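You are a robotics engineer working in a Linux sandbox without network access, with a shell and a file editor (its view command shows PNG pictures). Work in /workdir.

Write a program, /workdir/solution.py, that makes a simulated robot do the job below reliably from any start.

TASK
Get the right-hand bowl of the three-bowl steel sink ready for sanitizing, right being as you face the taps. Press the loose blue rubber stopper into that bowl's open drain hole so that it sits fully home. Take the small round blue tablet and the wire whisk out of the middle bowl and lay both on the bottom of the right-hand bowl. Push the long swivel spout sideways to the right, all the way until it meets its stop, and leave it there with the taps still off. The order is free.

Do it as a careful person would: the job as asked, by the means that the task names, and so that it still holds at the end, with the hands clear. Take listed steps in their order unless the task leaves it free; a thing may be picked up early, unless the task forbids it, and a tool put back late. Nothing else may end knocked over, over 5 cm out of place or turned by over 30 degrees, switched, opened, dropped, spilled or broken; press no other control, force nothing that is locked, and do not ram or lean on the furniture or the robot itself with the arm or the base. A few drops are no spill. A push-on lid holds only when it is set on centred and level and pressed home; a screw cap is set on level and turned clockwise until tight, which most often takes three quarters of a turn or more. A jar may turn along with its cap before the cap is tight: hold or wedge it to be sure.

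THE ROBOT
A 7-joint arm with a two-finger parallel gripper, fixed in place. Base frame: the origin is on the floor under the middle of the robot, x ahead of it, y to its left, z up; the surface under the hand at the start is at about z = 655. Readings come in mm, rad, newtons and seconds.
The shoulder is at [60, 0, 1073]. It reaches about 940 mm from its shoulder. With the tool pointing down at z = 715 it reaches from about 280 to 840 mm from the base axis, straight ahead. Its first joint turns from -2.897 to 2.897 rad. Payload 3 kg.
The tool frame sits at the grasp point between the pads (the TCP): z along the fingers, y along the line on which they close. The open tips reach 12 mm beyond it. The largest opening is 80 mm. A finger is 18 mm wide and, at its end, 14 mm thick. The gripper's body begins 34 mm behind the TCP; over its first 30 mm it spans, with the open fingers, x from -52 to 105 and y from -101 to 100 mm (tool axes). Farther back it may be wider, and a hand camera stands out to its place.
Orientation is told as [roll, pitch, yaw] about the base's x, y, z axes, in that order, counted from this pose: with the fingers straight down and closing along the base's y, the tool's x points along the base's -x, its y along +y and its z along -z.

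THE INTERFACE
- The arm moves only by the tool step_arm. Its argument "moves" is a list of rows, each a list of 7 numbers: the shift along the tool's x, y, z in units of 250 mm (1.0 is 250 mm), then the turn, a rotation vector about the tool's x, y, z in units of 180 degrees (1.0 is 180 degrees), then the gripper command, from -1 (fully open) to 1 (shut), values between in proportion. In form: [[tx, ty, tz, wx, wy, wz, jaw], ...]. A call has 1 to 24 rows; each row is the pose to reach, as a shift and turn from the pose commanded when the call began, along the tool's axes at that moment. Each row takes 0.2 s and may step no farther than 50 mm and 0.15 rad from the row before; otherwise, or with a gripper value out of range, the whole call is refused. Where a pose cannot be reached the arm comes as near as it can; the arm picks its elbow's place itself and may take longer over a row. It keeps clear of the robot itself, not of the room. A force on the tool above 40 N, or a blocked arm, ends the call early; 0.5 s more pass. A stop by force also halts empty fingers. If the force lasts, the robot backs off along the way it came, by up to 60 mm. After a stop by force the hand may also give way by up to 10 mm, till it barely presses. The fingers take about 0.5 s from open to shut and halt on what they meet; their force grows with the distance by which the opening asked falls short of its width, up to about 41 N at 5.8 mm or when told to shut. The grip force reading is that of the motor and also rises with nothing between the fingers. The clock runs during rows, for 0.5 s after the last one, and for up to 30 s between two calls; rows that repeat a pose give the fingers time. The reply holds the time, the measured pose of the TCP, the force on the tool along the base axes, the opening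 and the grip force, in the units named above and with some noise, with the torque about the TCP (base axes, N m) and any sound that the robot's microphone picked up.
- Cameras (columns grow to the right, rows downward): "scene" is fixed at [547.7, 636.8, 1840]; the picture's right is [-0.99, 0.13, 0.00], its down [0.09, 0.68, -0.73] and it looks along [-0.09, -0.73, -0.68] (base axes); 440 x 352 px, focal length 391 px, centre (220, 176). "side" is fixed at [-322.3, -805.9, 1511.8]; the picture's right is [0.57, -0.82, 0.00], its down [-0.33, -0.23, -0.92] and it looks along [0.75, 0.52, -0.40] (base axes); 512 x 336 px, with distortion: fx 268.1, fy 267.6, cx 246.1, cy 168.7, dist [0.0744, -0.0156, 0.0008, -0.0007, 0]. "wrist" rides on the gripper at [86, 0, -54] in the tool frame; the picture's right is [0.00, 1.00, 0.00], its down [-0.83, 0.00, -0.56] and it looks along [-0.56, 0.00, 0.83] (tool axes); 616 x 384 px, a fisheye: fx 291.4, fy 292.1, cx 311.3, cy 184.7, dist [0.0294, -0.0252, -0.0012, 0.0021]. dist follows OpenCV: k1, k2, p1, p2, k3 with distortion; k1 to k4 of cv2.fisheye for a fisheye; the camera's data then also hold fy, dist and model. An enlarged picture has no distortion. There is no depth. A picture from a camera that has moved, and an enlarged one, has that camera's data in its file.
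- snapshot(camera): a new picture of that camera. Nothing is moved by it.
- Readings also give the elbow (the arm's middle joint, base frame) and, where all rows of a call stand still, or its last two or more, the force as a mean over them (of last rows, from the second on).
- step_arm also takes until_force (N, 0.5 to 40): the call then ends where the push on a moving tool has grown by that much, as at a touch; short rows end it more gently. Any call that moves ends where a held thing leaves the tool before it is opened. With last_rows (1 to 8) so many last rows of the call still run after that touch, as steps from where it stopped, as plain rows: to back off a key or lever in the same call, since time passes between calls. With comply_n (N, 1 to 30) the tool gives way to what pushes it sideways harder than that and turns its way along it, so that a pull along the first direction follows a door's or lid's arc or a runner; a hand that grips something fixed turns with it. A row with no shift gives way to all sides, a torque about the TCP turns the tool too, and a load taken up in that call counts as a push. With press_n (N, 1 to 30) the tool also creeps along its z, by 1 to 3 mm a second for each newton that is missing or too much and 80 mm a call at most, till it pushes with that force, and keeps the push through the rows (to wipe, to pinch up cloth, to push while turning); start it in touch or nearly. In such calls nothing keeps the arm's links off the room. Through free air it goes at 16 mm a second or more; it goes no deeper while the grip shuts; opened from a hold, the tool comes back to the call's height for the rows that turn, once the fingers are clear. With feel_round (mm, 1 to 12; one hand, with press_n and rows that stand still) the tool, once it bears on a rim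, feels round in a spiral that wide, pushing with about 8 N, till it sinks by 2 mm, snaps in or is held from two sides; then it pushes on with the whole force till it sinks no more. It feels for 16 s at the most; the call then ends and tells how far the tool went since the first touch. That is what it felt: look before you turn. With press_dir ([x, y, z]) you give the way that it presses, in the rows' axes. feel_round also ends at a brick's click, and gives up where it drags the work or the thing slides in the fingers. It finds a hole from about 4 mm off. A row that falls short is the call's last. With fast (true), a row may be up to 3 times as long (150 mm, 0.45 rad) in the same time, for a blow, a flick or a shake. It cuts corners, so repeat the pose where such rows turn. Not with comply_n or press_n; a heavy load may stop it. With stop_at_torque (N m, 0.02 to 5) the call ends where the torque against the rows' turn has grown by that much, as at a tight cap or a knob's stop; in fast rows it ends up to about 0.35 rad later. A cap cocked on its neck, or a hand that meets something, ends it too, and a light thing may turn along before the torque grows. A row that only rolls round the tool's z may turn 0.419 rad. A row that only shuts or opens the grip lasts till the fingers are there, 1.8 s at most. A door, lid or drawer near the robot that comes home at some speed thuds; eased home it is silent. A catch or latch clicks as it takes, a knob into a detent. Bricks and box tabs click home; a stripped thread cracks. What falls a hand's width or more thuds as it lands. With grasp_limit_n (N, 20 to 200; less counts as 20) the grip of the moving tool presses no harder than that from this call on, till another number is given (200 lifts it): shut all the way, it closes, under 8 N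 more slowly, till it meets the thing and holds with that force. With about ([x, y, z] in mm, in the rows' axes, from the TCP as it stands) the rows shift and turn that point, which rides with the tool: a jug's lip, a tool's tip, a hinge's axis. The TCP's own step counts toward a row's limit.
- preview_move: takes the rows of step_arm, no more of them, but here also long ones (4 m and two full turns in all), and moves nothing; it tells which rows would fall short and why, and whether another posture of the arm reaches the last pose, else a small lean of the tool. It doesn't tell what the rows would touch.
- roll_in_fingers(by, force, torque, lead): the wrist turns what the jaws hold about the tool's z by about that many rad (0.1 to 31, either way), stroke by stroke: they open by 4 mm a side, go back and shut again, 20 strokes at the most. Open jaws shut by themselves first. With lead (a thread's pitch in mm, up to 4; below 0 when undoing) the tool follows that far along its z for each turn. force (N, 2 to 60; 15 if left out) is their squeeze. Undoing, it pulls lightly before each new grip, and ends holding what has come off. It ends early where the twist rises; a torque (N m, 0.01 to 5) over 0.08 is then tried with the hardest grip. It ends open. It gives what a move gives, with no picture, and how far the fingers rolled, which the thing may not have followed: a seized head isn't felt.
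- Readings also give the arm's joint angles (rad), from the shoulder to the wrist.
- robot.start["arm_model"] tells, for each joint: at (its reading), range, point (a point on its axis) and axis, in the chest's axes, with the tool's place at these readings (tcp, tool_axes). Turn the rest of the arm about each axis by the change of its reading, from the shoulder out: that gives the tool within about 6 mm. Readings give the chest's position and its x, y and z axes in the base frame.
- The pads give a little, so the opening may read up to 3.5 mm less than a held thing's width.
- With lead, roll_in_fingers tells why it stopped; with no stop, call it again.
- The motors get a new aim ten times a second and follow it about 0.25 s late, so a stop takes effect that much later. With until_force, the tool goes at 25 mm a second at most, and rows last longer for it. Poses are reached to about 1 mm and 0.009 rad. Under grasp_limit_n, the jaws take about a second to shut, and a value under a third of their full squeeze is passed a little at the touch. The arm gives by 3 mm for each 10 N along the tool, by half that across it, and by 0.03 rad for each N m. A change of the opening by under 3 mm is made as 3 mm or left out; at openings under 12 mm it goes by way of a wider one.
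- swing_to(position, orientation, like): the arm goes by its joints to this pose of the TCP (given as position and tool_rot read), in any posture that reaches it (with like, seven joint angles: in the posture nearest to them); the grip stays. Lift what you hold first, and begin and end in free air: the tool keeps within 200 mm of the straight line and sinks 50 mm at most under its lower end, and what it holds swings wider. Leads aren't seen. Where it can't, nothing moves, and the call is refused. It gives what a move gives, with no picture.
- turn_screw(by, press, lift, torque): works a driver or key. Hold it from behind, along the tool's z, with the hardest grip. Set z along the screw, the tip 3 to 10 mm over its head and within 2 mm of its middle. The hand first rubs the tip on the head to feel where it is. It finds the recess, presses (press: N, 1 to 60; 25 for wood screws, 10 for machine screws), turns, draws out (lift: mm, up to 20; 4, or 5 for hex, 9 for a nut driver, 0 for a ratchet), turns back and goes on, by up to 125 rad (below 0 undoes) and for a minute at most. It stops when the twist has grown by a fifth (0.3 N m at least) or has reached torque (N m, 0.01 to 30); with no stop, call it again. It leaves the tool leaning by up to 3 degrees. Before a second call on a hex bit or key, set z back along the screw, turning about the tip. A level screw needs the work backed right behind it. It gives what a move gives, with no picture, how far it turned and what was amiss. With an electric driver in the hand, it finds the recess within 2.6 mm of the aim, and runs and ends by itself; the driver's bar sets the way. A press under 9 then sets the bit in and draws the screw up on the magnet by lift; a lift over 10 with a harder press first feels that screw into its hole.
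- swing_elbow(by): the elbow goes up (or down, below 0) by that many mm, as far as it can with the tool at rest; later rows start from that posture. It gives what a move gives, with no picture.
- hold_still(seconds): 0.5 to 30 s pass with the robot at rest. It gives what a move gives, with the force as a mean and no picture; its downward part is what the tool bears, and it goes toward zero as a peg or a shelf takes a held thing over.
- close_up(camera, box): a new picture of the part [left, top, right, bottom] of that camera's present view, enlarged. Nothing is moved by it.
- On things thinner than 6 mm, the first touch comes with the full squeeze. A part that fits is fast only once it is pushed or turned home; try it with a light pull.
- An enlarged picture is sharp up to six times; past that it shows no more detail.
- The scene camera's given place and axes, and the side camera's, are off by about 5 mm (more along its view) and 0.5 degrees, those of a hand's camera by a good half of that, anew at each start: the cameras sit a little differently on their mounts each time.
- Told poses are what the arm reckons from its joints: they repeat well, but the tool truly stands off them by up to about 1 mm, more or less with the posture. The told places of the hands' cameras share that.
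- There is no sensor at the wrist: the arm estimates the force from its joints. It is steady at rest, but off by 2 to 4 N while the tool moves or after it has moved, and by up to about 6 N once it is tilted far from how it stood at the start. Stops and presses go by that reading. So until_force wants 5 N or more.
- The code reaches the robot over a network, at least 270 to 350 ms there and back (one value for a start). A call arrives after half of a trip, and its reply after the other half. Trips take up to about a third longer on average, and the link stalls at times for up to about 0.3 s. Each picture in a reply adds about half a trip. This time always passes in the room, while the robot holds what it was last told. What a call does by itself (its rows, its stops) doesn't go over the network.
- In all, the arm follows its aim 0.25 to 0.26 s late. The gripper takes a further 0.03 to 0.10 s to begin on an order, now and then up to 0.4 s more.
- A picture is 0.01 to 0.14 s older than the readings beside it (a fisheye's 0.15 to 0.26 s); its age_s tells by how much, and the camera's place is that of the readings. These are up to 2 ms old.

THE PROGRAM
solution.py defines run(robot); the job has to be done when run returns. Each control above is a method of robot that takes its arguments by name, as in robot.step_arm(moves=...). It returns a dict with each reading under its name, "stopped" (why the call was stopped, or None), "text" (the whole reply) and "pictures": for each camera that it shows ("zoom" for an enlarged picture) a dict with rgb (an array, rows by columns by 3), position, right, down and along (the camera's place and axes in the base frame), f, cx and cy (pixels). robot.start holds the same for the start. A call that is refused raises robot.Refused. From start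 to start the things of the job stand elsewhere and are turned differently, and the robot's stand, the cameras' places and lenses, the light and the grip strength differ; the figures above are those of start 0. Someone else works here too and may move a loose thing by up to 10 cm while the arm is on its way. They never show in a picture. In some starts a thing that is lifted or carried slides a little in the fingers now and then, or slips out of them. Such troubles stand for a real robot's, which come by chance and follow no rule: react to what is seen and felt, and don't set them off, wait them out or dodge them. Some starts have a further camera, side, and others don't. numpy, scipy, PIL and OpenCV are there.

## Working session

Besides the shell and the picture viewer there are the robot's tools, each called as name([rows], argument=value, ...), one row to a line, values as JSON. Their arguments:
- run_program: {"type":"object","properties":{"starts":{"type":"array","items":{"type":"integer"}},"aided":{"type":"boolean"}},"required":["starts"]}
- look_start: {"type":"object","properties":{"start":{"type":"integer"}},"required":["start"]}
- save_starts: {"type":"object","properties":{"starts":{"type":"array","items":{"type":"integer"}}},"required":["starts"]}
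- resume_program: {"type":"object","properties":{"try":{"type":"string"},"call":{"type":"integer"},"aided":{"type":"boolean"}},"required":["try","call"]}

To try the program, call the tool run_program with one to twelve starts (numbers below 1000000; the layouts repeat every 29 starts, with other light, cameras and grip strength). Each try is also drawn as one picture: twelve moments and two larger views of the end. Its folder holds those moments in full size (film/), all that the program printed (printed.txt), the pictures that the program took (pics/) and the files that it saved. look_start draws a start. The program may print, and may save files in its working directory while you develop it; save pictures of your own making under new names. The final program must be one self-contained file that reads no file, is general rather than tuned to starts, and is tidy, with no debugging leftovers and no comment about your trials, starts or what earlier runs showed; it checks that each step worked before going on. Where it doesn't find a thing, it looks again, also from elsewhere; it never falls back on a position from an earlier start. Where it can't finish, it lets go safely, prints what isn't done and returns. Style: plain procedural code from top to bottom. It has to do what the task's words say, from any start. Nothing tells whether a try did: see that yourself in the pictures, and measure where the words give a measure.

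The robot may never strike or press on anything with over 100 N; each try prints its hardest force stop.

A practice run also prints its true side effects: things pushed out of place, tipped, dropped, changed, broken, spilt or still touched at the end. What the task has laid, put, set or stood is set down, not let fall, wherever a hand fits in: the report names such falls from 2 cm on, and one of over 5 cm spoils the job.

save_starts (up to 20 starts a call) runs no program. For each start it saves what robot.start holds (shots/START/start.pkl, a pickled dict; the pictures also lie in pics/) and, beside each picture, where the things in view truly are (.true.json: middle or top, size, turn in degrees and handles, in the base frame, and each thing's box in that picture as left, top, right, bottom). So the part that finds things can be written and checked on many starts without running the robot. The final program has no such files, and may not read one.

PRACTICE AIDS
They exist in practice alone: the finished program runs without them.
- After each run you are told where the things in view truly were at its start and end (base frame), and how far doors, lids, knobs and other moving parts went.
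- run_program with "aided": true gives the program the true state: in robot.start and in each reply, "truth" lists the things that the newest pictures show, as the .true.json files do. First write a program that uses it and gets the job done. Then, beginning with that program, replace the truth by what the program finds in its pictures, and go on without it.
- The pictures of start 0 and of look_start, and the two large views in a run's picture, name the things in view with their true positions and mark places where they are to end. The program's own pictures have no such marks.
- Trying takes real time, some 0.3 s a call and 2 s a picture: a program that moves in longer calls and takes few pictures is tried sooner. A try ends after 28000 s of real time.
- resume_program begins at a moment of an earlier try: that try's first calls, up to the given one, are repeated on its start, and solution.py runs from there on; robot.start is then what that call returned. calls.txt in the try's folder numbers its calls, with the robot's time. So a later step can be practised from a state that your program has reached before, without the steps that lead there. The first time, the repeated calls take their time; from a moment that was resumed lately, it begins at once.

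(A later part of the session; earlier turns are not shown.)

run_program(starts=[227,228,229,230,231,244,245,246,247,248,249,250])

```text
start 227: the program ran to its end; ended at 388 s after 139 calls; force stops 0; side effects: none; picture: runs/052_start227/film.png
truly, at the start (base frame, mm): sink stopper middle [686.0, -332.0, 681.0], turned 91.0 degrees; sanitize sink drain top [506.0, -412.0, 639.0], turned -90.0 degrees; sanitizer tablet middle [459.0, -48.0, 660.0], turned -33.0 degrees; sanitize sink top [506.0, -412.0, 655.0], turned -90.0 degrees; whisk middle [686.0, 51.0, 682.0], turned 111.0 degrees; sink spout middle [622.0, 162.0, 1142.0], turned to -45.0 degrees (shut -52.0, open 52.0)
truly, at the end (base frame, mm): sink stopper middle [508.0, -411.0, 665.0], turned 97.0 degrees; sanitize sink drain top [506.0, -412.0, 639.0], turned -90.0 degrees; sanitizer tablet middle [447.0, -506.0, 660.0], turned -94.0 degrees; sanitize sink top [506.0, -412.0, 655.0], turned -90.0 degrees; whisk middle [596.0, -382.0, 682.0], turned 117.0 degrees; sink spout middle [629.0, -93.0, 1142.0], turned to 52.0 degrees (shut -52.0, open 52.0)
truly, parts that move: sink spout turns from -52 (shut) to 52 (open) degrees: -45 at the start, -45 to 52 on the way, 52 at the end; cold tap turns from 0 (shut) to 90 (open) degrees: 0 at the start, 0 to 0 on the way, 0 at the end; hot tap turns from 0 (shut) to 90 (open) degrees: 0 at the start, 0 to 0 on the way, 0 at the end; presoak button slides from 0 (shut) to 4 (open) mm: -0 at the start, -0 to -0 on the way, -0 at the end; pot soap knob turns from 0 (shut) to 90 (open) degrees: 0 at the start, 0 to 0 on the way, 0 at the end
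All done.

start 228: the program ran to its end; ended at 328 s after 129 calls; force stops 0; side effects: none; picture: runs/052_start228/film.png
truly, at the start (base frame, mm): sink stopper middle [574.0, -676.0, 681.0], turned 1.0 degrees; sanitize sink drain top [506.0, -512.0, 639.0], turned -90.0 degrees; sanitizer tablet middle [398.0, -128.0, 660.0], turned -160.0 degrees; sanitize sink top [506.0, -512.0, 655.0], turned -90.0 degrees; whisk middle [584.0, 24.0, 682.0], turned -90.0 degrees; sink spout middle [622.0, 61.0, 1142.0], turned to -45.0 degrees (shut -52.0, open 52.0)
truly, at the end (base frame, mm): sink stopper middle [504.0, -513.0, 665.0], turned 51.0 degrees; sanitize sink drain top [506.0, -512.0, 639.0], turned -90.0 degrees; sanitizer tablet middle [465.0, -614.0, 660.0], turned 122.0 degrees; sanitize sink top [506.0, -512.0, 655.0], turned -90.0 degrees; whisk middle [595.0, -490.0, 682.0], turned 118.0 degrees; sink spout middle [629.0, -193.0, 1142.0], turned to 52.0 degrees (shut -52.0, open 52.0)
truly, parts that move: sink spout turns from -52 (shut) to 52 (open) degrees: -45 at the start, -45 to 52 on the way, 52 at the end; cold tap turns from 0 (shut) to 90 (open) degrees: 0 at the start, 0 to 0 on the way, 0 at the end; hot tap turns from 0 (shut) to 90 (open) degrees: 0 at the start, 0 to 0 on the way, 0 at the end; presoak button slides from 0 (shut) to 4 (open) mm: -0 at the start, -0 to -0 on the way, -0 at the end; pot soap knob turns from 0 (shut) to 90 (open) degrees: 0 at the start, 0 to 0 on the way, 0 at the end
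All done.

start 229: the program ran to its end; ended at 306 s after 124 calls; force stops 1, the hardest at 40 N; side effects: none; picture: runs/052_start229/film.png
truly, at the start (base frame, mm): sink stopper middle [684.0, 224.0, 681.0], turned -135.0 degrees; sanitize sink drain top [790.0, 208.0, 639.0], turned -45.0 degrees; sanitizer tablet middle [381.0, 485.0, 660.0], turned 79.0 degrees; sanitize sink top [790.0, 208.0, 655.0], turned -45.0 degrees; whisk middle [466.0, 643.0, 682.0], turned -45.0 degrees; sink spout middle [467.0, 696.0, 1142.0], turned to -45.0 degrees (shut -52.0, open 52.0)
truly, at the end (base frame, mm): sink stopper middle [791.0, 208.0, 665.0], turned -167.0 degrees; sanitize sink drain top [790.0, 208.0, 639.0], turned -45.0 degrees; sanitizer tablet middle [792.0, 99.0, 660.0], turned 133.0 degrees; sanitize sink top [790.0, 208.0, 655.0], turned -45.0 degrees; whisk middle [714.0, 172.0, 682.0], turned 111.0 degrees; sink spout middle [652.0, 521.0, 1142.0], turned to 52.0 degrees (shut -52.0, open 52.0)
truly, parts that move: sink spout turns from -52 (shut) to 52 (open) degrees: -45 at the start, -45 to 52 on the way, 52 at the end; cold tap turns from 0 (shut) to 90 (open) degrees: 0 at the start, 0 to 0 on the way, 0 at the end; hot tap turns from 0 (shut) to 90 (open) degrees: 0 at the start, 0 to 0 on the way, 0 at the end; presoak button slides from 0 (shut) to 4 (open) mm: -0 at the start, -0 to -0 on the way, -0 at the end; pot soap knob turns from 0 (shut) to 90 (open) degrees: 0 at the start, 0 to 0 on the way, 0 at the end
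All done.

start 230: the program ran to its end; ended at 497 s after 185 calls; force stops 1, the hardest at 40 N; side effects: none; picture: runs/052_start230/film.png
truly, at the start (base frame, mm): sink stopper middle [649.0, 460.0, 681.0], turned -98.0 degrees; sanitize sink drain top [790.0, 350.0, 639.0], turned -45.0 degrees; sanitizer tablet middle [486.0, 572.0, 660.0], turned 133.0 degrees; sanitize sink top [790.0, 350.0, 655.0], turned -45.0 degrees; whisk middle [466.0, 784.0, 682.0], turned -45.0 degrees; sink spout middle [467.0, 837.0, 1142.0], turned to -45.0 degrees (shut -52.0, open 52.0)
truly, at the end (base frame, mm): sink stopper middle [792.0, 348.0, 665.0], turned -163.0 degrees; sanitize sink drain top [790.0, 350.0, 639.0], turned -45.0 degrees; sanitizer tablet middle [702.0, 304.0, 660.0], turned 165.0 degrees; sanitize sink top [790.0, 350.0, 655.0], turned -45.0 degrees; whisk middle [828.0, 258.0, 682.0], turned 13.0 degrees; sink spout middle [652.0, 662.0, 1142.0], turned to 52.0 degrees (shut -52.0, open 52.0)
truly, parts that move: sink spout turns from -52 (shut) to 52 (open) degrees: -45 at the start, -45 to 52 on the way, 52 at the end; cold tap turns from 0 (shut) to 90 (open) degrees: 0 at the start, 0 to 0 on the way, 0 at the end; hot tap turns from 0 (shut) to 90 (open) degrees: 0 at the start, 0 to 0 on the way, 0 at the end; presoak button slides from 0 (shut) to 4 (open) mm: -0 at the start, -0 to -0 on the way, -0 at the end; pot soap knob turns from 0 (shut) to 90 (open) degrees: 0 at the start, 0 to 0 on the way, 0 at the end
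All done.

start 231: the program ran to its end; ended at 332 s after 129 calls; force stops 0; side effects: none; picture: runs/052_start231/film.png
truly, at the start (base frame, mm): sink stopper middle [19.0, -773.0, 681.0], turned 0.0 degrees; sanitize sink drain top [137.0, -720.0, 639.0], turned -135.0 degrees; sanitizer tablet middle [347.0, -346.0, 660.0], turned -51.0 degrees; sanitize sink top [137.0, -720.0, 655.0], turned -135.0 degrees; whisk middle [538.0, -460.0, 682.0], turned -133.0 degrees; sink spout middle [625.0, -396.0, 1142.0], turned to -45.0 degrees (shut -52.0, open 52.0)
truly, at the end (base frame, mm): sink stopper middle [137.0, -722.0, 665.0], turned 0.0 degrees; sanitize sink drain top [137.0, -720.0, 639.0], turned -135.0 degrees; sanitizer tablet middle [54.0, -651.0, 660.0], turned -65.0 degrees; sanitize sink top [137.0, -720.0, 655.0], turned -135.0 degrees; whisk middle [46.0, -755.0, 682.0], turned -67.0 degrees; sink spout middle [450.0, -581.0, 1142.0], turned to 52.0 degrees (shut -52.0, open 52.0); cold tap middle [534.0, -651.0, 1057.0], turned to 0.0 degrees (shut 0.0, open 90.0); hot tap middle [704.0, -481.0, 1057.0], turned to 0.0 degrees (shut 0.0, open 90.0)
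truly, parts that move: sink spout turns from -52 (shut) to 52 (open) degrees: -45 at the start, -45 to 52 on the way, 52 at the end; cold tap turns from 0 (shut) to 90 (open) degrees: 0 at the start, 0 to 0 on the way, 0 at the end; hot tap turns from 0 (shut) to 90 (open) degrees: 0 at the start, 0 to 0 on the way, 0 at the end; presoak button slides from 0 (shut) to 4 (open) mm: -0 at the start, -0 to -0 on the way, -0 at the end; pot soap knob turns from 0 (shut) to 90 (open) degrees: 0 at the start, 0 to 0 on the way, 0 at the end
All done.

start 244: the program ran to its end; ended at 336 s after 130 calls; force stops 0; side effects: none; picture: runs/052_start244/film.png
truly, at the start (base frame, mm): sink stopper middle [610.0, -380.0, 681.0], turned 92.0 degrees; sanitize sink drain top [456.0, -462.0, 639.0], turned -90.0 degrees; sanitizer tablet middle [287.0, -81.0, 660.0], turned 37.0 degrees; sanitize sink top [456.0, -462.0, 655.0], turned -90.0 degrees; whisk middle [579.0, 55.0, 682.0], turned 83.0 degrees; sink spout middle [572.0, 112.0, 1142.0], turned to -45.0 degrees (shut -52.0, open 52.0)
truly, at the end (base frame, mm): sink stopper middle [457.0, -461.0, 665.0], turned 91.0 degrees; sanitize sink drain top [456.0, -462.0, 639.0], turned -90.0 degrees; sanitizer tablet middle [350.0, -473.0, 660.0], turned 13.0 degrees; sanitize sink top [456.0, -462.0, 655.0], turned -90.0 degrees; whisk middle [547.0, -467.0, 682.0], turned 94.0 degrees; sink spout middle [579.0, -143.0, 1142.0], turned to 52.0 degrees (shut -52.0, open 52.0)
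truly, parts that move: sink spout turns from -52 (shut) to 52 (open) degrees: -45 at the start, -45 to 52 on the way, 52 at the end; cold tap turns from 0 (shut) to 90 (open) degrees: 0 at the start, 0 to 0 on the way, 0 at the end; hot tap turns from 0 (shut) to 90 (open) degrees: 0 at the start, 0 to 0 on the way, 0 at the end; presoak button slides from 0 (shut) to 4 (open) mm: -0 at the start, -0 to -0 on the way, -0 at the end; pot soap knob turns from 0 (shut) to 90 (open) degrees: 0 at the start, 0 to 0 on the way, 0 at the end
All done.

start 245: the program ran to its end; ended at 361 s after 134 calls; force stops 0; side effects: none; picture: runs/052_start245/film.png
truly, at the start (base frame, mm): sink stopper middle [872.0, 101.0, 681.0], turned 39.0 degrees; sanitize sink drain top [791.0, 66.0, 639.0], turned -45.0 degrees; sanitizer tablet middle [528.0, 212.0, 660.0], turned -47.0 degrees; sanitize sink top [791.0, 66.0, 655.0], turned -45.0 degrees; whisk middle [576.0, 418.0, 682.0], turned -47.0 degrees; sink spout middle [467.0, 554.0, 1142.0], turned to -45.0 degrees (shut -52.0, open 52.0)
truly, at the end (base frame, mm): sink stopper middle [792.0, 67.0, 665.0], turned 51.0 degrees; sanitize sink drain top [791.0, 66.0, 639.0], turned -45.0 degrees; sanitizer tablet middle [725.0, -20.0, 660.0], turned 169.0 degrees; sanitize sink top [791.0, 66.0, 655.0], turned -45.0 degrees; whisk middle [842.0, -8.0, 682.0], turned 41.0 degrees; sink spout middle [652.0, 379.0, 1142.0], turned to 52.0 degrees (shut -52.0, open 52.0); hot tap middle [551.0, 634.0, 1057.0], turned to 0.0 degrees (shut 0.0, open 90.0)
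truly, parts that move: sink spout turns from -52 (shut) to 52 (open) degrees: -45 at the start, -45 to 52 on the way, 52 at the end; cold tap turns from 0 (shut) to 90 (open) degrees: 0 at the start, 0 to 0 on the way, 0 at the end; hot tap turns from 0 (shut) to 90 (open) degrees: 0 at the start, 0 to 0 on the way, 0 at the end; pot soap knob turns from 0 (shut) to 90 (open) degrees: 0 at the start, 0 to 0 on the way, 0 at the end
All done.

start 246: the program ran to its end; ended at 393 s after 150 calls; force stops 1, the hardest at 40 N; side effects: none; picture: runs/052_start246/film.png
truly, at the start (base frame, mm): sink stopper middle [389.0, -679.0, 681.0], turned -116.0 degrees; sanitize sink drain top [506.0, -512.0, 639.0], turned -90.0 degrees; sanitizer tablet middle [346.0, -91.0, 660.0], turned -21.0 degrees; sanitize sink top [506.0, -512.0, 655.0], turned -90.0 degrees; whisk middle [552.0, 78.0, 682.0], turned 172.0 degrees; sink spout middle [622.0, 62.0, 1142.0], turned to -45.0 degrees (shut -52.0, open 52.0)
truly, at the end (base frame, mm): sink stopper middle [505.0, -514.0, 665.0], turned -26.0 degrees; sanitize sink drain top [506.0, -512.0, 639.0], turned -90.0 degrees; sanitizer tablet middle [429.0, -591.0, 660.0], turned 158.0 degrees; sanitize sink top [506.0, -512.0, 655.0], turned -90.0 degrees; whisk middle [580.0, -569.0, 682.0], turned -129.0 degrees; sink spout middle [629.0, -193.0, 1142.0], turned to 52.0 degrees (shut -52.0, open 52.0)
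truly, parts that move: sink spout turns from -52 (shut) to 52 (open) degrees: -45 at the start, -45 to 52 on the way, 52 at the end; cold tap turns from 0 (shut) to 90 (open) degrees: 0 at the start, 0 to 0 on the way, 0 at the end; hot tap turns from 0 (shut) to 90 (open) degrees: 0 at the start, 0 to 0 on the way, 0 at the end; presoak button slides from 0 (shut) to 4 (open) mm: -0 at the start, -0 to -0 on the way, -0 at the end; pot soap knob turns from 0 (shut) to 90 (open) degrees: 0 at the start, 0 to 0 on the way, 0 at the end
All done.

start 247: the program ran to its end; ended at 364 s after 140 calls; force stops 0; side effects: none; picture: runs/052_start247/film.png
truly, at the start (base frame, mm): sink stopper middle [379.0, -593.0, 681.0], turned 102.0 degrees; sanitize sink drain top [506.0, -512.0, 639.0], turned -90.0 degrees; sanitizer tablet middle [359.0, -150.0, 660.0], turned -5.0 degrees; sanitize sink top [506.0, -512.0, 655.0], turned -90.0 degrees; whisk middle [650.0, -102.0, 682.0], turned -104.0 degrees; sink spout middle [622.0, 62.0, 1142.0], turned to -45.0 degrees (shut -52.0, open 52.0)
truly, at the end (base frame, mm): sink stopper middle [506.0, -512.0, 665.0], turned 99.0 degrees; sanitize sink drain top [506.0, -512.0, 639.0], turned -90.0 degrees; sanitizer tablet middle [496.0, -621.0, 660.0], turned 15.0 degrees; sanitize sink top [506.0, -512.0, 655.0], turned -90.0 degrees; whisk middle [413.0, -470.0, 678.0], turned 97.0 degrees; sink spout middle [629.0, -193.0, 1142.0], turned to 52.0 degrees (shut -52.0, open 52.0)
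truly, parts that move: sink spout turns from -52 (shut) to 52 (open) degrees: -45 at the start, -45 to 52 on the way, 52 at the end; cold tap turns from 0 (shut) to 90 (open) degrees: 0 at the start, 0 to 0 on the way, 0 at the end; hot tap turns from 0 (shut) to 90 (open) degrees: 0 at the start, 0 to 0 on the way, 0 at the end; presoak button slides from 0 (shut) to 4 (open) mm: -0 at the start, -0 to -0 on the way, -0 at the end; pot soap knob turns from 0 (shut) to 90 (open) degrees: 0 at the start, 0 to 0 on the way, 0 at the end
All done.

start 248: the program ran to its end; ended at 334 s after 130 calls; force stops 0; side effects: none; picture: runs/052_start248/film.png
truly, at the start (base frame, mm): sink stopper middle [795.0, -27.0, 681.0], turned 62.0 degrees; sanitize sink drain top [720.0, 66.0, 639.0], turned -45.0 degrees; sanitizer tablet middle [419.0, 231.0, 660.0], turned 96.0 degrees; sanitize sink top [720.0, 66.0, 655.0], turned -45.0 degrees; whisk middle [540.0, 449.0, 682.0], turned -26.0 degrees; sink spout middle [396.0, 554.0, 1142.0], turned to -45.0 degrees (shut -52.0, open 52.0)
truly, at the end (base frame, mm): sink stopper middle [720.0, 64.0, 665.0], turned 62.0 degrees; sanitize sink drain top [720.0, 66.0, 639.0], turned -45.0 degrees; sanitizer tablet middle [720.0, -46.0, 660.0], turned -157.0 degrees; sanitize sink top [720.0, 66.0, 655.0], turned -45.0 degrees; whisk middle [738.0, 154.0, 682.0], turned 166.0 degrees; sink spout middle [581.0, 379.0, 1142.0], turned to 52.0 degrees (shut -52.0, open 52.0)
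truly, parts that move: sink spout turns from -52 (shut) to 52 (open) degrees: -45 at the start, -45 to 52 on the way, 52 at the end; cold tap turns from 0 (shut) to 90 (open) degrees: 0 at the start, 0 to 0 on the way, 0 at the end; hot tap turns from 0 (shut) to 90 (open) degrees: 0 at the start, 0 to 0 on the way, 0 at the end; presoak button slides from 0 (shut) to 4 (open) mm: -0 at the start, -0 to -0 on the way, -0 at the end; pot soap knob turns from 0 (shut) to 90 (open) degrees: 0 at the start, 0 to 0 on the way, 0 at the end
All done.

start 249: the program ran to its end; ended at 345 s after 137 calls; force stops 0; side effects: none; picture: runs/052_start249/film.png
truly, at the start (base frame, mm): sink stopper middle [395.0, -410.0, 681.0], turned 173.0 degrees; sanitize sink drain top [506.0, -462.0, 639.0], turned -90.0 degrees; sanitizer tablet middle [447.0, -83.0, 660.0], turned -32.0 degrees; sanitize sink top [506.0, -462.0, 655.0], turned -90.0 degrees; whisk middle [625.0, -3.0, 682.0], turned 86.0 degrees; sink spout middle [622.0, 112.0, 1142.0], turned to -45.0 degrees (shut -52.0, open 52.0)
truly, at the end (base frame, mm): sink stopper middle [506.0, -462.0, 665.0], turned 174.0 degrees; sanitize sink drain top [506.0, -462.0, 639.0], turned -90.0 degrees; sanitizer tablet middle [533.0, -569.0, 660.0], turned -44.0 degrees; sanitize sink top [506.0, -462.0, 655.0], turned -90.0 degrees; whisk middle [596.0, -442.0, 682.0], turned 108.0 degrees; sink spout middle [629.0, -143.0, 1142.0], turned to 52.0 degrees (shut -52.0, open 52.0)
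truly, parts that move: sink spout turns from -52 (shut) to 52 (open) degrees: -45 at the start, -45 to 52 on the way, 52 at the end; cold tap turns from 0 (shut) to 90 (open) degrees: 0 at the start, 0 to 0 on the way, 0 at the end; hot tap turns from 0 (shut) to 90 (open) degrees: 0 at the start, 0 to 0 on the way, 0 at the end; presoak button slides from 0 (shut) to 4 (open) mm: -0 at the start, -0 to -0 on the way, -0 at the end
Setback: the plug has moved
All done.

start 250: the program ran to its end; ended at 439 s after 165 calls; force stops 0; side effects: none; picture: runs/052_start250/film.png
truly, at the start (base frame, mm): sink stopper middle [693.0, -498.0, 681.0], turned 3.0 degrees; sanitize sink drain top [506.0, -512.0, 639.0], turned -90.0 degrees; sanitizer tablet middle [555.0, -223.0, 660.0], turned -162.0 degrees; sanitize sink top [506.0, -512.0, 655.0], turned -90.0 degrees; whisk middle [669.0, 20.0, 682.0], turned 89.0 degrees; sink spout middle [622.0, 61.0, 1142.0], turned to -45.0 degrees (shut -52.0, open 52.0)
truly, at the end (base frame, mm): sink stopper middle [505.0, -511.0, 665.0], turned 4.0 degrees; sanitize sink drain top [506.0, -512.0, 639.0], turned -90.0 degrees; sanitizer tablet middle [587.0, -436.0, 660.0], turned 13.0 degrees; sanitize sink top [506.0, -512.0, 655.0], turned -90.0 degrees; whisk middle [592.0, -558.0, 682.0], turned -123.0 degrees; sink spout middle [629.0, -193.0, 1142.0], turned to 52.0 degrees (shut -52.0, open 52.0)
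truly, parts that move: sink spout turns from -52 (shut) to 52 (open) degrees: -45 at the start, -45 to 52 on the way, 52 at the end; cold tap turns from 0 (shut) to 90 (open) degrees: 0 at the start, 0 to 0 on the way, 0 at the end; hot tap turns from 0 (shut) to 90 (open) degrees: 0 at the start, 0 to 0 on the way, 0 at the end; presoak button slides from 0 (shut) to 4 (open) mm: -0 at the start, -0 to -0 on the way, -0 at the end; pot soap knob turns from 0 (shut) to 90 (open) degrees: 0 at the start, 0 to 0 on the way, 0 at the end
All done.
```

```bash
cd /workdir && for s in 229 230 246; do echo "== $s"; ls runs/052_start$s; cat runs/052_start$s/printed.txt; grep -n -i -E "force|stop|block" runs/052_start$s/calls.txt | cut -c1-260 | head -30; done; head -5 runs/052_start229/calls.txt | cut -c1-300
```

```text
== 229
calls.txt
film
film.png
pics
printed.txt
solution.py
All done.
== 230
calls.txt
film
film.png
pics
printed.txt
solution.py
All done.
== 246
calls.txt
film
film.png
pics
printed.txt
solution.py
All done.
1 6.5 s swing_to
2 7.9 s step_arm
3 8.2 s close_up
4 8.7 s snapshot
5 12.5 s swing_to
```

View /workdir/runs/052_start230/film.png

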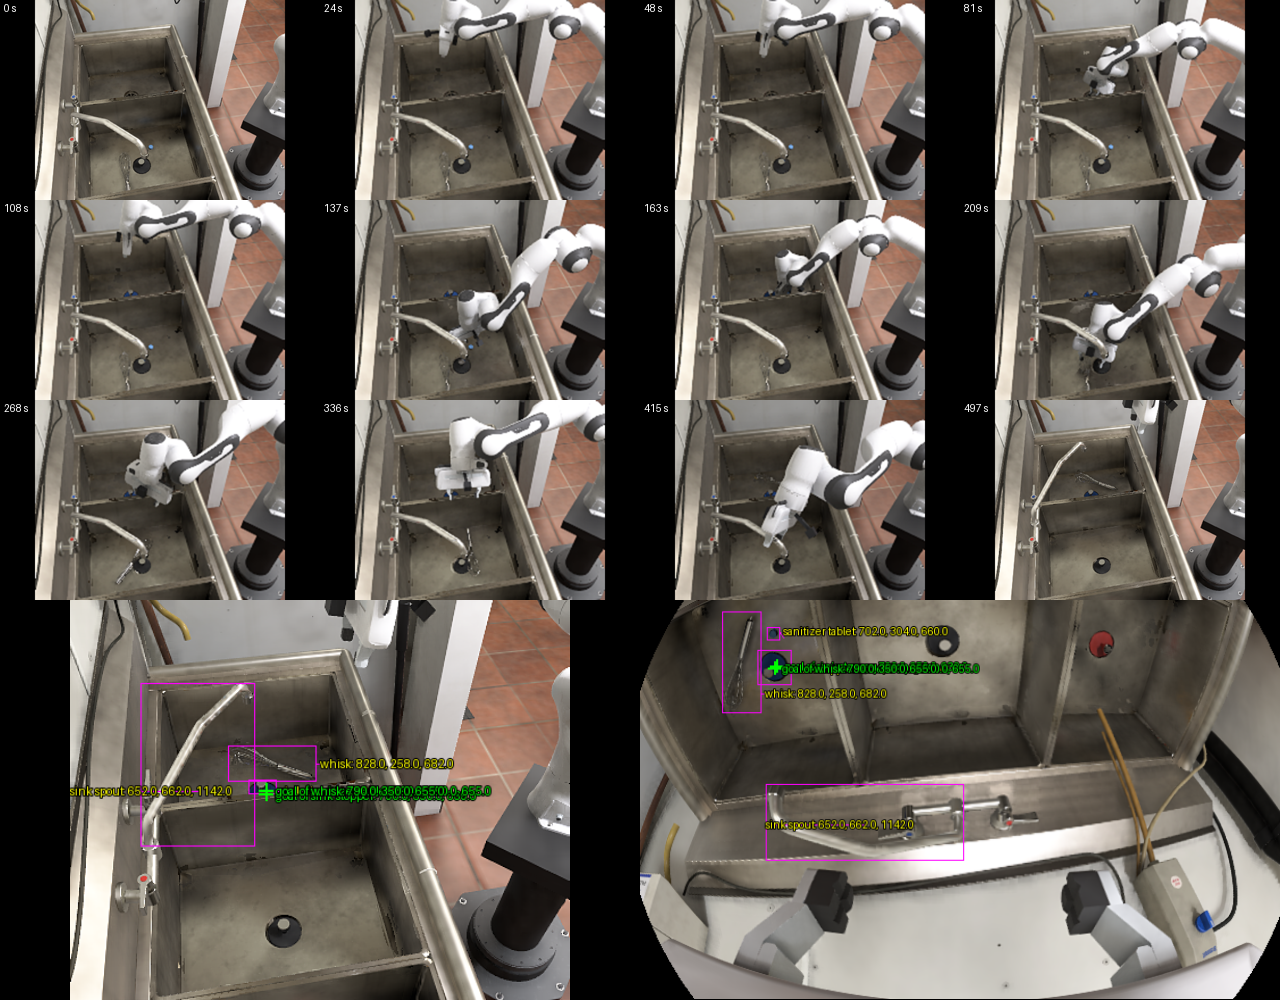

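```bash
cd /workdir && for s in 229 230 246; do echo "== $s"; awk 'NF>4' runs/052_start$s/calls.txt | head; done; echo; sed -n 30,60p runs/052_start229/calls.txt | tr '\n' ';'; echo; echo; sed -n 36,52p runs/050_start206/calls.txt | tr '\n' ';'; echo; cat build.sh; ls src; grep -n "^def " solution.py
```

```text
== 229
== 230
== 246

30 69.4 s step_arm;31 71.0 s step_arm;32 77.0 s step_arm;33 79.8 s step_arm;34 83.7 s step_arm;35 85.2 s step_arm;36 87.4 s step_arm;37 90.6 s step_arm;38 92.2 s swing_to;39 93.8 s step_arm;40 94.1 s close_up;41 98.9 s swing_to;42 101.7 s step_arm;43 103.5 s step_arm;44 106.5 s step_arm;45 107.5 s step_arm;46 109.6 s step_arm;47 112.6 s step_arm;48 115.1 s swing_to;49 116.7 s swing_to;50 119.2 s step_arm;51 119.5 s close_up;52 124.1 s swing_to;53 127.2 s step_arm;54 127.5 s close_up;55 130.0 s step_arm;56 133.2 s step_arm;57 135.6 s step_arm;58 137.6 s step_arm;59 141.4 s step_arm;60 144.8 s step_arm;

36 93.8 s step_arm;37 97.1 s step_arm;38 99.3 s swing_to;39 101.0 s step_arm;40 101.4 s close_up;41 106.2 s swing_to;42 109.2 s step_arm;43 111.0 s step_arm;44 114.3 s step_arm;45 116.4 s step_arm;46 117.8 s step_arm;47 120.0 s step_arm;48 123.1 s step_arm;49 125.8 s swing_to;50 128.2 s swing_to;51 130.1 s step_arm;52 130.5 s snapshot;
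cd /workdir
cat src/a_head.py src/b_arm.py src/c_move.py src/d_see.py src/e_find.py src/f_work.py src/g_run.py > final.py
if [ "$1" = dev ]; then cat final.py src/z_dev.py > solution.py; else grep -v "job.score" final.py > solution.py; fi
python3 -c "import ast;ast.parse(open('solution.py').read())"; wc -l solution.py
a_head.py
b_arm.py
c_move.py
d_see.py
e_find.py
f_work.py
g_run.py
x_drag.py
x_force.py
x_lim.py
x_plug.py
z_aided.py
z_dev.py
86:def turn(axis, angle):
92:def turn_between(start, end):
98:def shoulder_of(job):
102:def link_frames(job, q):
121:def solve_joints(job, q, position, axes, rounds):
135:def spout_points(angle, count=40):
142:def finger_balls(opening):
147:def slim_fingers(opening):
152:def gap_between(centres, radii, others):
158:def clearance(job, q, riders, things=None, spout=None):
194:def postures(job, position, axes):
209:def awkwardness(job, q):
218:def best_poses(job, family, low, high, things=None, spout=None, enough=30.0, keep=30):
253:def between(start, end, count):
263:def rehearse(job, q, poses, riders, things=None, spout=None):
284:def note(job, reply):
294:def step_through(job, poses, **options):
305:def poses_along(start, corners, pace):
315:def move(job, corners, pace=28.0, **options):
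320:def set_fingers(job, opening, **options):
327:def riders_now(job):
331:def swing_stops(job, start, goal):
343:def travel(job, target):
377:def plan_way(job, goals, things=None, variants=10, descent=True):
407:def hand_axes(yaw, pitch, roll=0.0):
411:def way_to_drain(job, opening, things=None, yaw=None):
421:def go_down(job, way, opening=None):
437:def go_up(job):
451:def in_sink_frame(job, picture):
461:def with_hand(job, picture):
468:def project(view, points):
487:def sample(job, picture, points):
501:def level_grid(centre, half, height, step):
507:def snapshot(job, camera):
512:def enlarge(job, centre, half):
525:def camera_poses(job, target, low, high, yaw=None):
538:def go_look(job, target, low, high, yaw=None):
552:def heading(angle):
556:def shifted(layer, offset):
563:def steps(layer, pairs, scale):
568:def ring(first, second, count=24):
573:def grain(layer, smooth):
581:def place_sink(job, pictures):
617:def summit(grid, score):
625:def find_drain(job, picture, bowl):
638:def fit_sink(job, picture, bowl):
661:def on_bottom(points, bowl, margin):
665:def find_disc(job, picture, bowl, circles, blueness, beside=None):
694:def find_plug(job, picture):
703:def whisk_pattern(gap):
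716:def find_whisk(job, picture, bowl, expected=None):
758:def find(job, picture, bowl, name):
767:def find_spout(job, picture):
782:def locate_sink(job):
795:def locate_spout(job):
808:def measure_sink(job):
823:def bowl_of(thing):
827:def look_into(job, bowl, yaw=None):
838:def search(job, name, bowls):
850:def look_closely(job, name):
859:def plug_balls(centre, foot):
864:def whisk_balls(whisk):
869:def obstacles(job, but):
881:def in_tool_frame(job, balls):
887:def tip_drop(axes, opening):
892:def plug_grips(job):
900:def tablet_grips(job):
910:def way_to_whisk(job, stretch, opening, roll, things):
924:def come_over(job, name, way, opening):
948:def ease_down(job, position, axes):
954:def lower(job, position, axes):
963:def take(job, name, way, opening, widths, force):
972:def check_hold(job, name):
977:def let_go(job):
982:def back_out(job):
993:def plan_rest(job, name):
1005:def carry_over(job, name):
1026:def draw(job, way, start, shift):
1034:def drag(job, name, centre, shift, lead, height):
1065:def drag_disc(job, name, lead, height):
1075:def move_tablet(job):
1084:def rake_whisk(job):
1114:def plan_tow(job, whisk, things):
1149:def tow_whisk(job):
1162:def roll_whisk(job):
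1169:def move_whisk(job):
1180:def plan_slide(job, things):
1201:def place_plug(job):
1219:def press_plug(job):
1235:def plan_push(job):
1262:def hook_spout(job):
1303:def push_spout(job):
1334:def seat_plug(job):
1346:def lay(job, name):
1356:def swing_spout(job):
1366:def keep_trying(job, step, tries):
1383:def run(robot):
```

```bash
cd /workdir && sed -n 284,330p solution.py; echo ...; sed -n 920,1025p solution.py; echo ...; sed -n 1198,1401p solution.py; cat src/z_dev.py
```

```text
def note(job, reply):
    """Keep the readings of a move, with the tool's pose in the sink's frame."""
    if reply is not job.reply:
        job.reply, job.looked = reply, None
    job.q = np.array(reply["joint angles"], float)
    job.position = (np.array(reply["position"]) - job.origin) @ job.axes
    job.tool = job.axes.T @ Rotation.from_euler("xyz", reply["tool_rot"]).as_matrix() @ DOWN
    return reply


def step_through(job, poses, **options):
    """Send tool poses as rows, in as many calls as it takes; False if a call was cut short."""
    for first in range(0, len(poses), 24):
        rows = [[*((position - job.position) @ job.tool / 250), *(turn_between(job.tool, axes) @ job.tool / np.pi),
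                 1 - 2 * job.opening / WIDE] for position, axes in poses[first:first + 24]]
        reply = note(job, job.robot.step_arm(moves=np.round(rows, 6).tolist(), **options))
        if reply["stopped"] or np.linalg.norm(poses[first:first + 24][-1][0] - job.position) > 15:
            return False
    return True


def poses_along(start, corners, pace):
    """Poses at most `pace` mm apart on the straight ways from `start` through the corner poses."""
    poses = []
    for corner in corners:
        length = max(np.linalg.norm(corner[0] - start[0]), 300 * np.linalg.norm(turn_between(start[1], corner[1])))
        poses += between(start, corner, max(1, int(np.ceil(length / pace))))
        start = corner
    return poses


def move(job, corners, pace=28.0, **options):
    """Go straight through the corner poses, `pace` mm to a row; False if it was cut short."""
    return step_through(job, poses_along((job.position, job.tool), corners, pace), **options)


def set_fingers(job, opening, **options):
    """Open or shut the fingers where the tool stands; gives the opening that they reach."""
    job.opening = opening
    step_through(job, [(job.position, job.tool)] * 3, **options)
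    return job.reply["opening"]


def riders_now(job):
    return np.concatenate([finger_balls(job.reply["opening"]), job.load])


...
    goals = best_poses(job, family, [-1, -0.5, -roll, stretch[0]], [1, 0.5, roll, stretch[2]], things)
    return plan_way(job, goals, things)


def come_over(job, name, way, opening):
    """Go down to just above a thing and look at it again; gives the goal, set right by what is seen.

    Where a close look has just failed and the thing still shows at the same place from above, that place counts.
    """
    go_down(job, way, opening)
    planned = getattr(job, name)
    confirmed = job.doubted is not None and np.linalg.norm(job.doubted - planned.centre) < 8
    seen = planned if confirmed else look_closely(job, name)
    job.doubted = planned.centre
    if seen is None:
        raise Setback(f"the {name} does not show from close by")
    spin = turn(2, (seen.angle - planned.angle + np.pi) % (2 * np.pi) - np.pi)
    position = np.array([*seen.centre, 0]) + spin @ (way.corners[0][0] - [*planned.centre, 0])
    goal = position, spin @ way.corners[0][1]
    poses = poses_along((job.position, job.tool), [(position + 35 * UP, goal[1]), goal], 20)
    room = rehearse(job, job.q, poses, way.riders, way.things)[1]
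    if np.linalg.norm(position - way.corners[0][0]) > 25 or room < min(8, way.room - 5):
        raise Setback(f"the {name} has moved")
    setattr(job, name, seen)
    job.doubted = None
    return goal


def ease_down(job, position, axes):
    """Come down slowly to a pose close over the bottom, creeping at the last; False at a touch."""
    return (move(job, [(position + 3 * UP, axes)], pace=2.7, until_force=7)
            and move(job, [(position, axes)], pace=0.4, until_force=7))


def lower(job, position, axes):
    """Lower the empty hand to a pose; a touch is taken for arrival when it comes within 3 mm of it."""
    touched = not (move(job, [(position + 35 * UP, axes)], pace=12, until_force=10) and ease_down(job, position, axes))
    if job.position[2] > position[2] + 3:
        raise Setback("met something on the way down")
    if touched:
        move(job, [(job.position + 0.8 * UP, job.tool)])


def take(job, name, way, opening, widths, force):
    """Go down to a thing, shut the fingers on it and check by their opening that they have it."""
    lower(job, *come_over(job, name, way, opening))
    job.taken = SimpleNamespace(way=way, opening=opening, height=job.position[2])
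    width = set_fingers(job, 0.0, grasp_limit_n=force)
    if not widths[0] < width < widths[1]:
        raise Setback(f"the fingers missed the {name} (opening {width:.0f} mm)")


def check_hold(job, name):
    if job.reply["opening"] < 6:
        raise Setback(f"the {name} slipped out")


def let_go(job):
    set_fingers(job, job.taken.opening)
    job.load, job.taken = np.zeros((0, 4)), None


def back_out(job):
    """After a setback: set down what is still held, open the fingers and rise out of the bowl."""
    if job.taken is not None:
        if job.reply["opening"] >= 6:
            if job.position[2] > RIM:
                go_down(job, job.taken.way)
            ease_down(job, np.array([*job.position[:2], job.taken.height]), job.tool)
        let_go(job)
    go_up(job)


def plan_rest(job, name):
    """A way to a free place on the right-hand bowl's bottom for what the hand has just gripped there."""
    height, held, riders = job.position[2], job.tool, np.concatenate([finger_balls(44), job.load])

    def family(n):
        cost = np.abs(np.hypot(*n[:, :2].T) - 110) / 30
        return np.c_[n[:, :2], np.full(len(n), height)], turn(2, n[:, 2]) @ held, riders, cost

    things = np.concatenate([obstacles(job, name), [[*RIGHT, GRATE, 55]]])
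    return plan_way(job, best_poses(job, family, [-170, -150, -4], [170, 150, 4], things), things)


def carry_over(job, name):
    """Lift what the hand has gripped over the divider and set it down in the right-hand bowl."""
    way = plan_rest(job, name)
    if way.room < LEAST_ROOM:
        raise Setback(f"no free place for the {name}")
    setattr(job, name, None)
    go_up(job)
    check_hold(job, name)
    go_down(job, way)
    check_hold(job, name)
    position, axes = way.corners[0]
    move(job, [(position + 25 * UP, axes)], pace=10, until_force=7)
    for _ in range(3):
        if job.position[2] > position[2] + 3:
            check_hold(job, name)
            ease_down(job, position - 0.3 * UP, axes)
    check_hold(job, name)
    let_go(job)
    job.laid.add(name)


...
    return [(position[best], axes[best]) for position, axes in corners]


def place_plug(job):
    """Take the stopper by its knob, carry it over the bottom, and lower and press it into the drain."""
    things = obstacles(job, "plug")
    way = plan_way(job, plug_grips(job), things)
    if way.room < 2 * LEAST_ROOM:
        return drag_disc(job, "plug", 31, PLUG_DISC)
    take(job, "plug", way, 56, (14, 31), 200)
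    job.load = in_tool_frame(job, plug_balls(job.plug.centre, job.plug.foot) - [0, 0, 0, 12])
    *corners, (position, axes) = plan_slide(job, things)
    job.plug = None
    if not move(job, corners + [(position + 28 * UP, axes)], pace=12):
        raise Setback(f"stopped on the way to the drain ({job.reply['stopped']})")
    check_hold(job, "plug")
    move(job, [(position + 3 * UP, axes)], pace=2.5, until_force=8)
    move(job, [(job.position - 12 * UP, axes)], pace=0.8, until_force=20)
    let_go(job)


def press_plug(job):
    """Press on the knob with the shut fingers; True if they come down freely to its height when it is home."""
    way = way_to_drain(job, 0.0, obstacles(job, "plug"))
    go_down(job, way, 0.0)
    position, axes = way.corners[0]
    for _ in range(2):
        move(job, [(position + 22 * UP, axes)], pace=12)
        free = move(job, [(position, axes)], pace=2, until_force=7)
        move(job, [(position - 5 * UP, axes)], pace=1, until_force=30)
        if free:
            return True
    return False


# ---------------------------------------------------------------- the spout

def plan_push(job):
    """A posture above the spout's left side, the tool's pose beside it for any angle and lift, and the room."""
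    first, last = job.spout[0] + 0.15, SPOUT_TRAVEL[1]
    farther = max(first, last, key=lambda angle: np.linalg.norm(spout_points(angle)[-1] - shoulder_of(job)))

    def pose(n, angle, lift=0.0):
        axes = turn(2, (first - angle) * n[..., 3]) @ hand_axes(n[..., 0], n[..., 1])
        tips = [*PIVOT, SPOUT[3, 1] - 14 + lift] + n[..., 2:3] * [-np.cos(angle), np.sin(angle), 0]
        return tips - TIP * axes[..., 2], axes

    def tube(angle):
        return np.c_[spout_points(min(angle - 0.08, job.spout[0])), np.full(40, 6.0)]

    def family(n):
        return *pose(n, farther, 60), finger_balls(0), 25 * np.abs(n[:, 1]) + np.abs(n[:, 2] - 265) / 5

    goals = best_poses(job, family, [-4, -1.5, 230, 0], [4, 1.5, 305, 1], spout=tube(farther), enough=20, keep=80)
    back = [pose(goals.numbers, angle, 60) for angle in np.linspace(farther, first, 22)]
    top = rehearse(job, goals.q, back, finger_balls(0))[0]
    q, room = top, goals.room
    for angle, lift in [(first, 60), (first, 30)] + [(angle, 0) for angle in np.linspace(first, last, 22)]:
        q, gap = rehearse(job, q, [pose(goals.numbers, angle, lift)], finger_balls(0), spout=tube(angle))
        room = np.minimum(room, gap)
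    best = np.argmax(np.minimum(room, 20) - goals.cost - awkwardness(job, top) - awkwardness(job, q))
    return top[best], lambda angle, lift=0.0: pose(goals.numbers[best], angle, lift), room[best]


def hook_spout(job):
    """Push a far-off spout part of the way round with the left finger of the open hand, which straddles it.

    Each station of the move is the spout's angle, the finger's gap from it and how far the hand is drawn back.
    """
    first, last = job.spout[0], max(job.spout[0] - 0.55, SPOUT_TRAVEL[1] + 0.1)
    stations = [(first, 15, 65), (first, 15, 30), (first, 15, 0), *[(a, 0, 0) for a in np.linspace(first, last, 8)],
                (last, 15, 0), (last, 15, 65)]

    def pose(n, angle, gap, lift):
        side = np.sign(n[..., :1])
        axes = hand_axes(np.pi * (n[..., 0] < 0) - first + n[..., 1], n[..., 2], n[..., 3])
        contact = [*PIVOT, SPOUT[3, 1]] + n[..., 4:] * [-np.cos(angle), np.sin(angle), 0]
        return contact - side * (WIDE / 2 - 12 - gap) * axes[..., 1] + (6 - lift) * axes[..., 2], axes

    def family(n):
        return *pose(n, first, 15, 0), finger_balls(WIDE), 15 * np.abs(n[:, 2]) + 15 * np.abs(n[:, 3])

    def tube(angle):
        return np.c_[spout_points(angle), np.full(40, 6.0)]

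    goals = best_poses(job, family, [-1, 0, -0.5, -0.75, 250], [1, 0.4, 0.5, 0.75, 300], spout=tube(first), keep=80)
    top, room = rehearse(job, goals.q, [pose(goals.numbers, *station) for station in stations[2::-1]],
                         finger_balls(WIDE), spout=tube(first))
    q = top
    for station in stations:
        q, gap = rehearse(job, q, [pose(goals.numbers, *station)], finger_balls(WIDE), spout=tube(station[0]))
        room = np.minimum(room, gap)
    best = np.argmax(np.minimum(room, 20) - goals.cost)
    if room[best] < LEAST_ROOM:
        raise Setback("no room to push the spout")
    poses = [pose(goals.numbers[best], *station) for station in stations]
    go_up(job)
    set_fingers(job, WIDE)
    travel(job, top[best])
    job.spout = list(np.linspace(last, first, 6))
    if move(job, poses[:3], pace=5, until_force=8):
        move(job, poses[3:-1], pace=5)
    move(job, [(job.position - 65 * job.tool[:, 2], job.tool)], pace=10)


def push_spout(job):
    """Push the spout with the side of the shut fingers, round to the right until it goes no farther."""
    def angle_now():
        tips = job.position + TIP * job.tool[:, 2]
        return np.arctan2(tips[1] - PIVOT[1], PIVOT[0] - tips[0])

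    top, pose, room = plan_push(job)
    if room < LEAST_ROOM:
        return hook_spout(job)
    first, last = job.spout[0] + 0.15, SPOUT_TRAVEL[1]
    go_up(job)
    set_fingers(job, 0.0)
    travel(job, top)
    if not move(job, [pose(first, 60), pose(first)], pace=5, until_force=8):
        move(job, [pose(first, 60)], pace=10)
        raise Setback("met something beside the spout")
    job.spout = list(np.linspace(last, job.spout[0], 12))
    if step_through(job, [pose(angle) for angle in np.arange(first, last + 0.22, -0.02)[1:]]):
        friction, extra = np.hypot(*job.reply["ft_force"][:2]), 0.0
        for _ in range(4):
            before = angle_now()
            poses = [pose(angle) for angle in np.arange(before, last - 0.02, -0.005)[1:]]
            if step_through(job, poses, until_force=min(10 + extra, 36)) or before - angle_now() < 0.006:
                break
            extra = friction
    back = angle_now() + 0.06
    move(job, [pose(back), pose(back, 60)], pace=10)


# ---------------------------------------------------------------- the job

def seat_plug(job):
    """One try at getting the stopper home; True when it is seen in the drain and felt to be all the way down."""
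    if np.linalg.norm(search(job, "plug", [RIGHT]).centre - RIGHT) > 7 or job.proud:
        job.seated = job.proud = False
        place_plug(job)
        if np.linalg.norm(search(job, "plug", [RIGHT]).centre - RIGHT) > 7:
            return False
    job.seated = job.seated or press_plug(job)
    job.proud = not job.seated
    return job.seated


def lay(job, name):
    """One try at laying a thing in the right-hand bowl; True when it has been set down and is seen there."""
    if name not in job.laid:
        search(job, name, [MIDDLE, RIGHT])
        (move_whisk if name == "whisk" else move_tablet)(job)
    if name in job.laid and bowl_of(search(job, name, [RIGHT, MIDDLE])) is not RIGHT:
        job.laid.remove(name)
    return name in job.laid


def swing_spout(job):
    """One try at pushing the spout to its right-hand stop; True when it is seen there."""
    locate_spout(job)
    if not job.pushed or job.spout[0] > SPOUT_TRAVEL[1] + 0.04:
        push_spout(job)
        job.pushed = True
        locate_spout(job)
    return job.spout[0] < SPOUT_TRAVEL[1] + 0.04


def keep_trying(job, step, tries):
    """Repeat a step until it has worked, backing out after each setback."""
    for _ in range(tries):
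        try:
            if step(job):
                return True
        except (Setback, job.robot.Refused) as trouble:
            print("Setback:", trouble)
            try:
                back_out(job)
                if isinstance(trouble, Bump):
                    locate_spout(job)
            except (Setback, job.robot.Refused) as trouble:
                print("Setback while backing out:", trouble)
    return False


def run(robot):
    model = robot.start["arm_model"]
    job = SimpleNamespace(
        robot=robot, reply=None, random=np.random.default_rng(0), limits=np.array(model["range"]),
        shoulder=np.array(robot.start["chest position"]) + model["point"][0],
        origin=np.zeros(3), axes=np.eye(3), mount=np.zeros(6), sightings=[], yaw=0.0,
        spout=list(np.linspace(*SPOUT_TRAVEL, 20)), plug=None, whisk=None, tablet=None, doubted=None,
        opening=WIDE, load=np.zeros((0, 4)), taken=None, seated=False, proud=False, pushed=False, laid=set())
    note(job, robot.start)
    if not all(keep_trying(job, step, 3) for step in (locate_sink, locate_spout, measure_sink)):
        print("Nothing is done: the sink could not be measured.")
        return
    in_bowl = {"the stopper in the drain": seat_plug,
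               "the tablet in the right-hand bowl": lambda job: lay(job, "tablet"),
               "the whisk in the right-hand bowl": lambda job: lay(job, "whisk")}
    everything = {**in_bowl, "the spout at its right-hand stop": swing_spout}
    for parts, tries in ((in_bowl, 7), (everything, 5), (everything, 3)):
        undone = [part for part, step in parts.items() if not keep_trying(job, step, tries)]
    print("Not done: " + "; ".join(undone) if undone else "All done.")


import pickle, time, traceback
DEV=SimpleNamespace(pics=[],truth=[],O=None,F=None,depth=0)
NAMES={'plug':'sink stopper','tablet':'sanitizer tablet','whisk':'whisk'}
def tr(job,name):
    for t in DEV.truth:
        if t['name']==NAMES[name]:
            c=(np.array(t['centre'])-job.origin)@job.axes
            if name=='plug' and c[1]>300: continue
            return SimpleNamespace(centre=c[:2],z=c[2],tilt=t['tilt'],angle=np.radians(t['yaw'])-np.arctan2(job.axes[1,0],job.axes[0,0]) if name=='whisk' else 0.0)
class Spy:
    def __init__(s,robot): s.r=robot; s.start=robot.start; s.Refused=robot.Refused
    def __getattr__(s,k):
        def f(**kw):
            r=getattr(s.r,k)(**kw)
            if r.get('pictures'): DEV.truth=r.get('truth',[])
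            if k=='swing_to' and np.abs(np.array(r['joint angles'])-kw['like']).max()>0.15: print('      swing',np.round(kw['like'],2),r['joint angles'])
            if 'position' in r:
                extra=[l for l in r['text'].split('\n') if l.split(':')[0] not in ('time','position','tool_rot','ft_force','wrist_torque','grasp_force','joint angles','elbow','chest position','chest axes','opening','mean force','stops so far') and 'allow' not in l and not l.startswith('stopped')]
                if r['stopped'] or extra: print('      !',k,r['time'],(r['stopped'] or '')[:90],r['position'],r['ft_force'],r['opening'],extra)
            return r
        return f
def wrap(name,after=None,quiet=False):
    f=globals()[name]
    def g(job,*a,**k):
        try: out=f(job,*a,**k)
        except Exception as e:
            if not quiet: print(' ',name,'FAILED',repr(e),job.position.round(1),'t',job.reply['time'])
            raise
        if not quiet: print(' ',name,[x for x in a if isinstance(x,str)],'->',out if isinstance(out,(bool,np.bool_,float)) else '','t',job.reply['time'],job.position.round(1),job.reply['opening'])
        if after: after(job,out,*a)
        return out
    globals()[name]=g
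def keep(job,out,*a):
    DEV.pics.append(dict(picture=out,truth=DEV.truth,origin=job.origin,axes=job.axes,mount=job.mount,args=a,O=DEV.O,F=DEV.F))
def found(job,out,picture,bowl,name):
    t=tr(job,name)
    if t is not None and (t.centre[1]<231)!=(bowl is RIGHT): t=None
    if out is None and t is None: return
    print('    find',name,np.round(job.score,2),'seen',None if out is None else (out.centre.round(),round(np.degrees(out.angle))%360),
          'true',None if t is None else (t.centre.round(),round(t.z),t.tilt),'' if out is None or t is None else ('err',(out.centre-t.centre).round(1),round(np.degrees(out.angle-t.angle+np.pi)%360-180,1)))
def fitted(job,out,*a):
    if DEV.O is not None: print('    fit',out,np.round(job.score,2),((job.origin-DEV.O)@DEV.F).round(1)[:2],np.degrees(turn_between(DEV.F,job.axes)[2]).round(2),job.mount.round(1))
def spouted(job,out,*a):
    print('    spout',None if out is None else np.degrees(out).round(1),np.round(job.score,2),[1.9-t['now'] for t in DEV.truth if t['name']=='sink spout'])
def planned(job,way,*a):
    if len(way.numbers)>1: print('    way',way.numbers.round(2),'room',round(way.room,1),round(way.high_room,1))
wrap('enlarge',keep,True); wrap('snapshot',keep,True); wrap('find',found,True); wrap('fit_sink',fitted,True); wrap('find_spout',spouted,True); wrap('plan_way',planned,True)
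for n in ('locate_sink','locate_spout','measure_sink','take','place_plug','press_plug','rake_whisk','drag','tow_whisk','carry_over','push_spout','back_out'): wrap(n)
wrap('hook_spout',lambda job,out:print('    hook',job.score)); wrap('plan_push',lambda job,out:print('    push',job.score),True)
_run=run
import io,contextlib
def run(robot):
    np.set_printoptions(suppress=True,legacy='1.25')
    t=[t for t in robot.start.get('truth',[]) if t['name']=='sanitize sink']
    if t: DEV.O=np.array([*t[0]['top'][:2],0.]); DEV.F=turn(2,np.radians(t[0]['yaw']+90))
    buf=io.StringIO()
    try:
        with contextlib.redirect_stdout(buf): _run(Spy(robot))
    finally:
        open('log.txt','w').write(buf.getvalue())
        print('\n'.join(l[:110] for l in buf.getvalue().split('\n') if l[:1] not in (' ','')))
        pickle.dump(DEV.pics,open('pics.pkl','wb'))
```

```bash
cd /workdir && sh build.sh dev
```

```text
1472 solution.py
```

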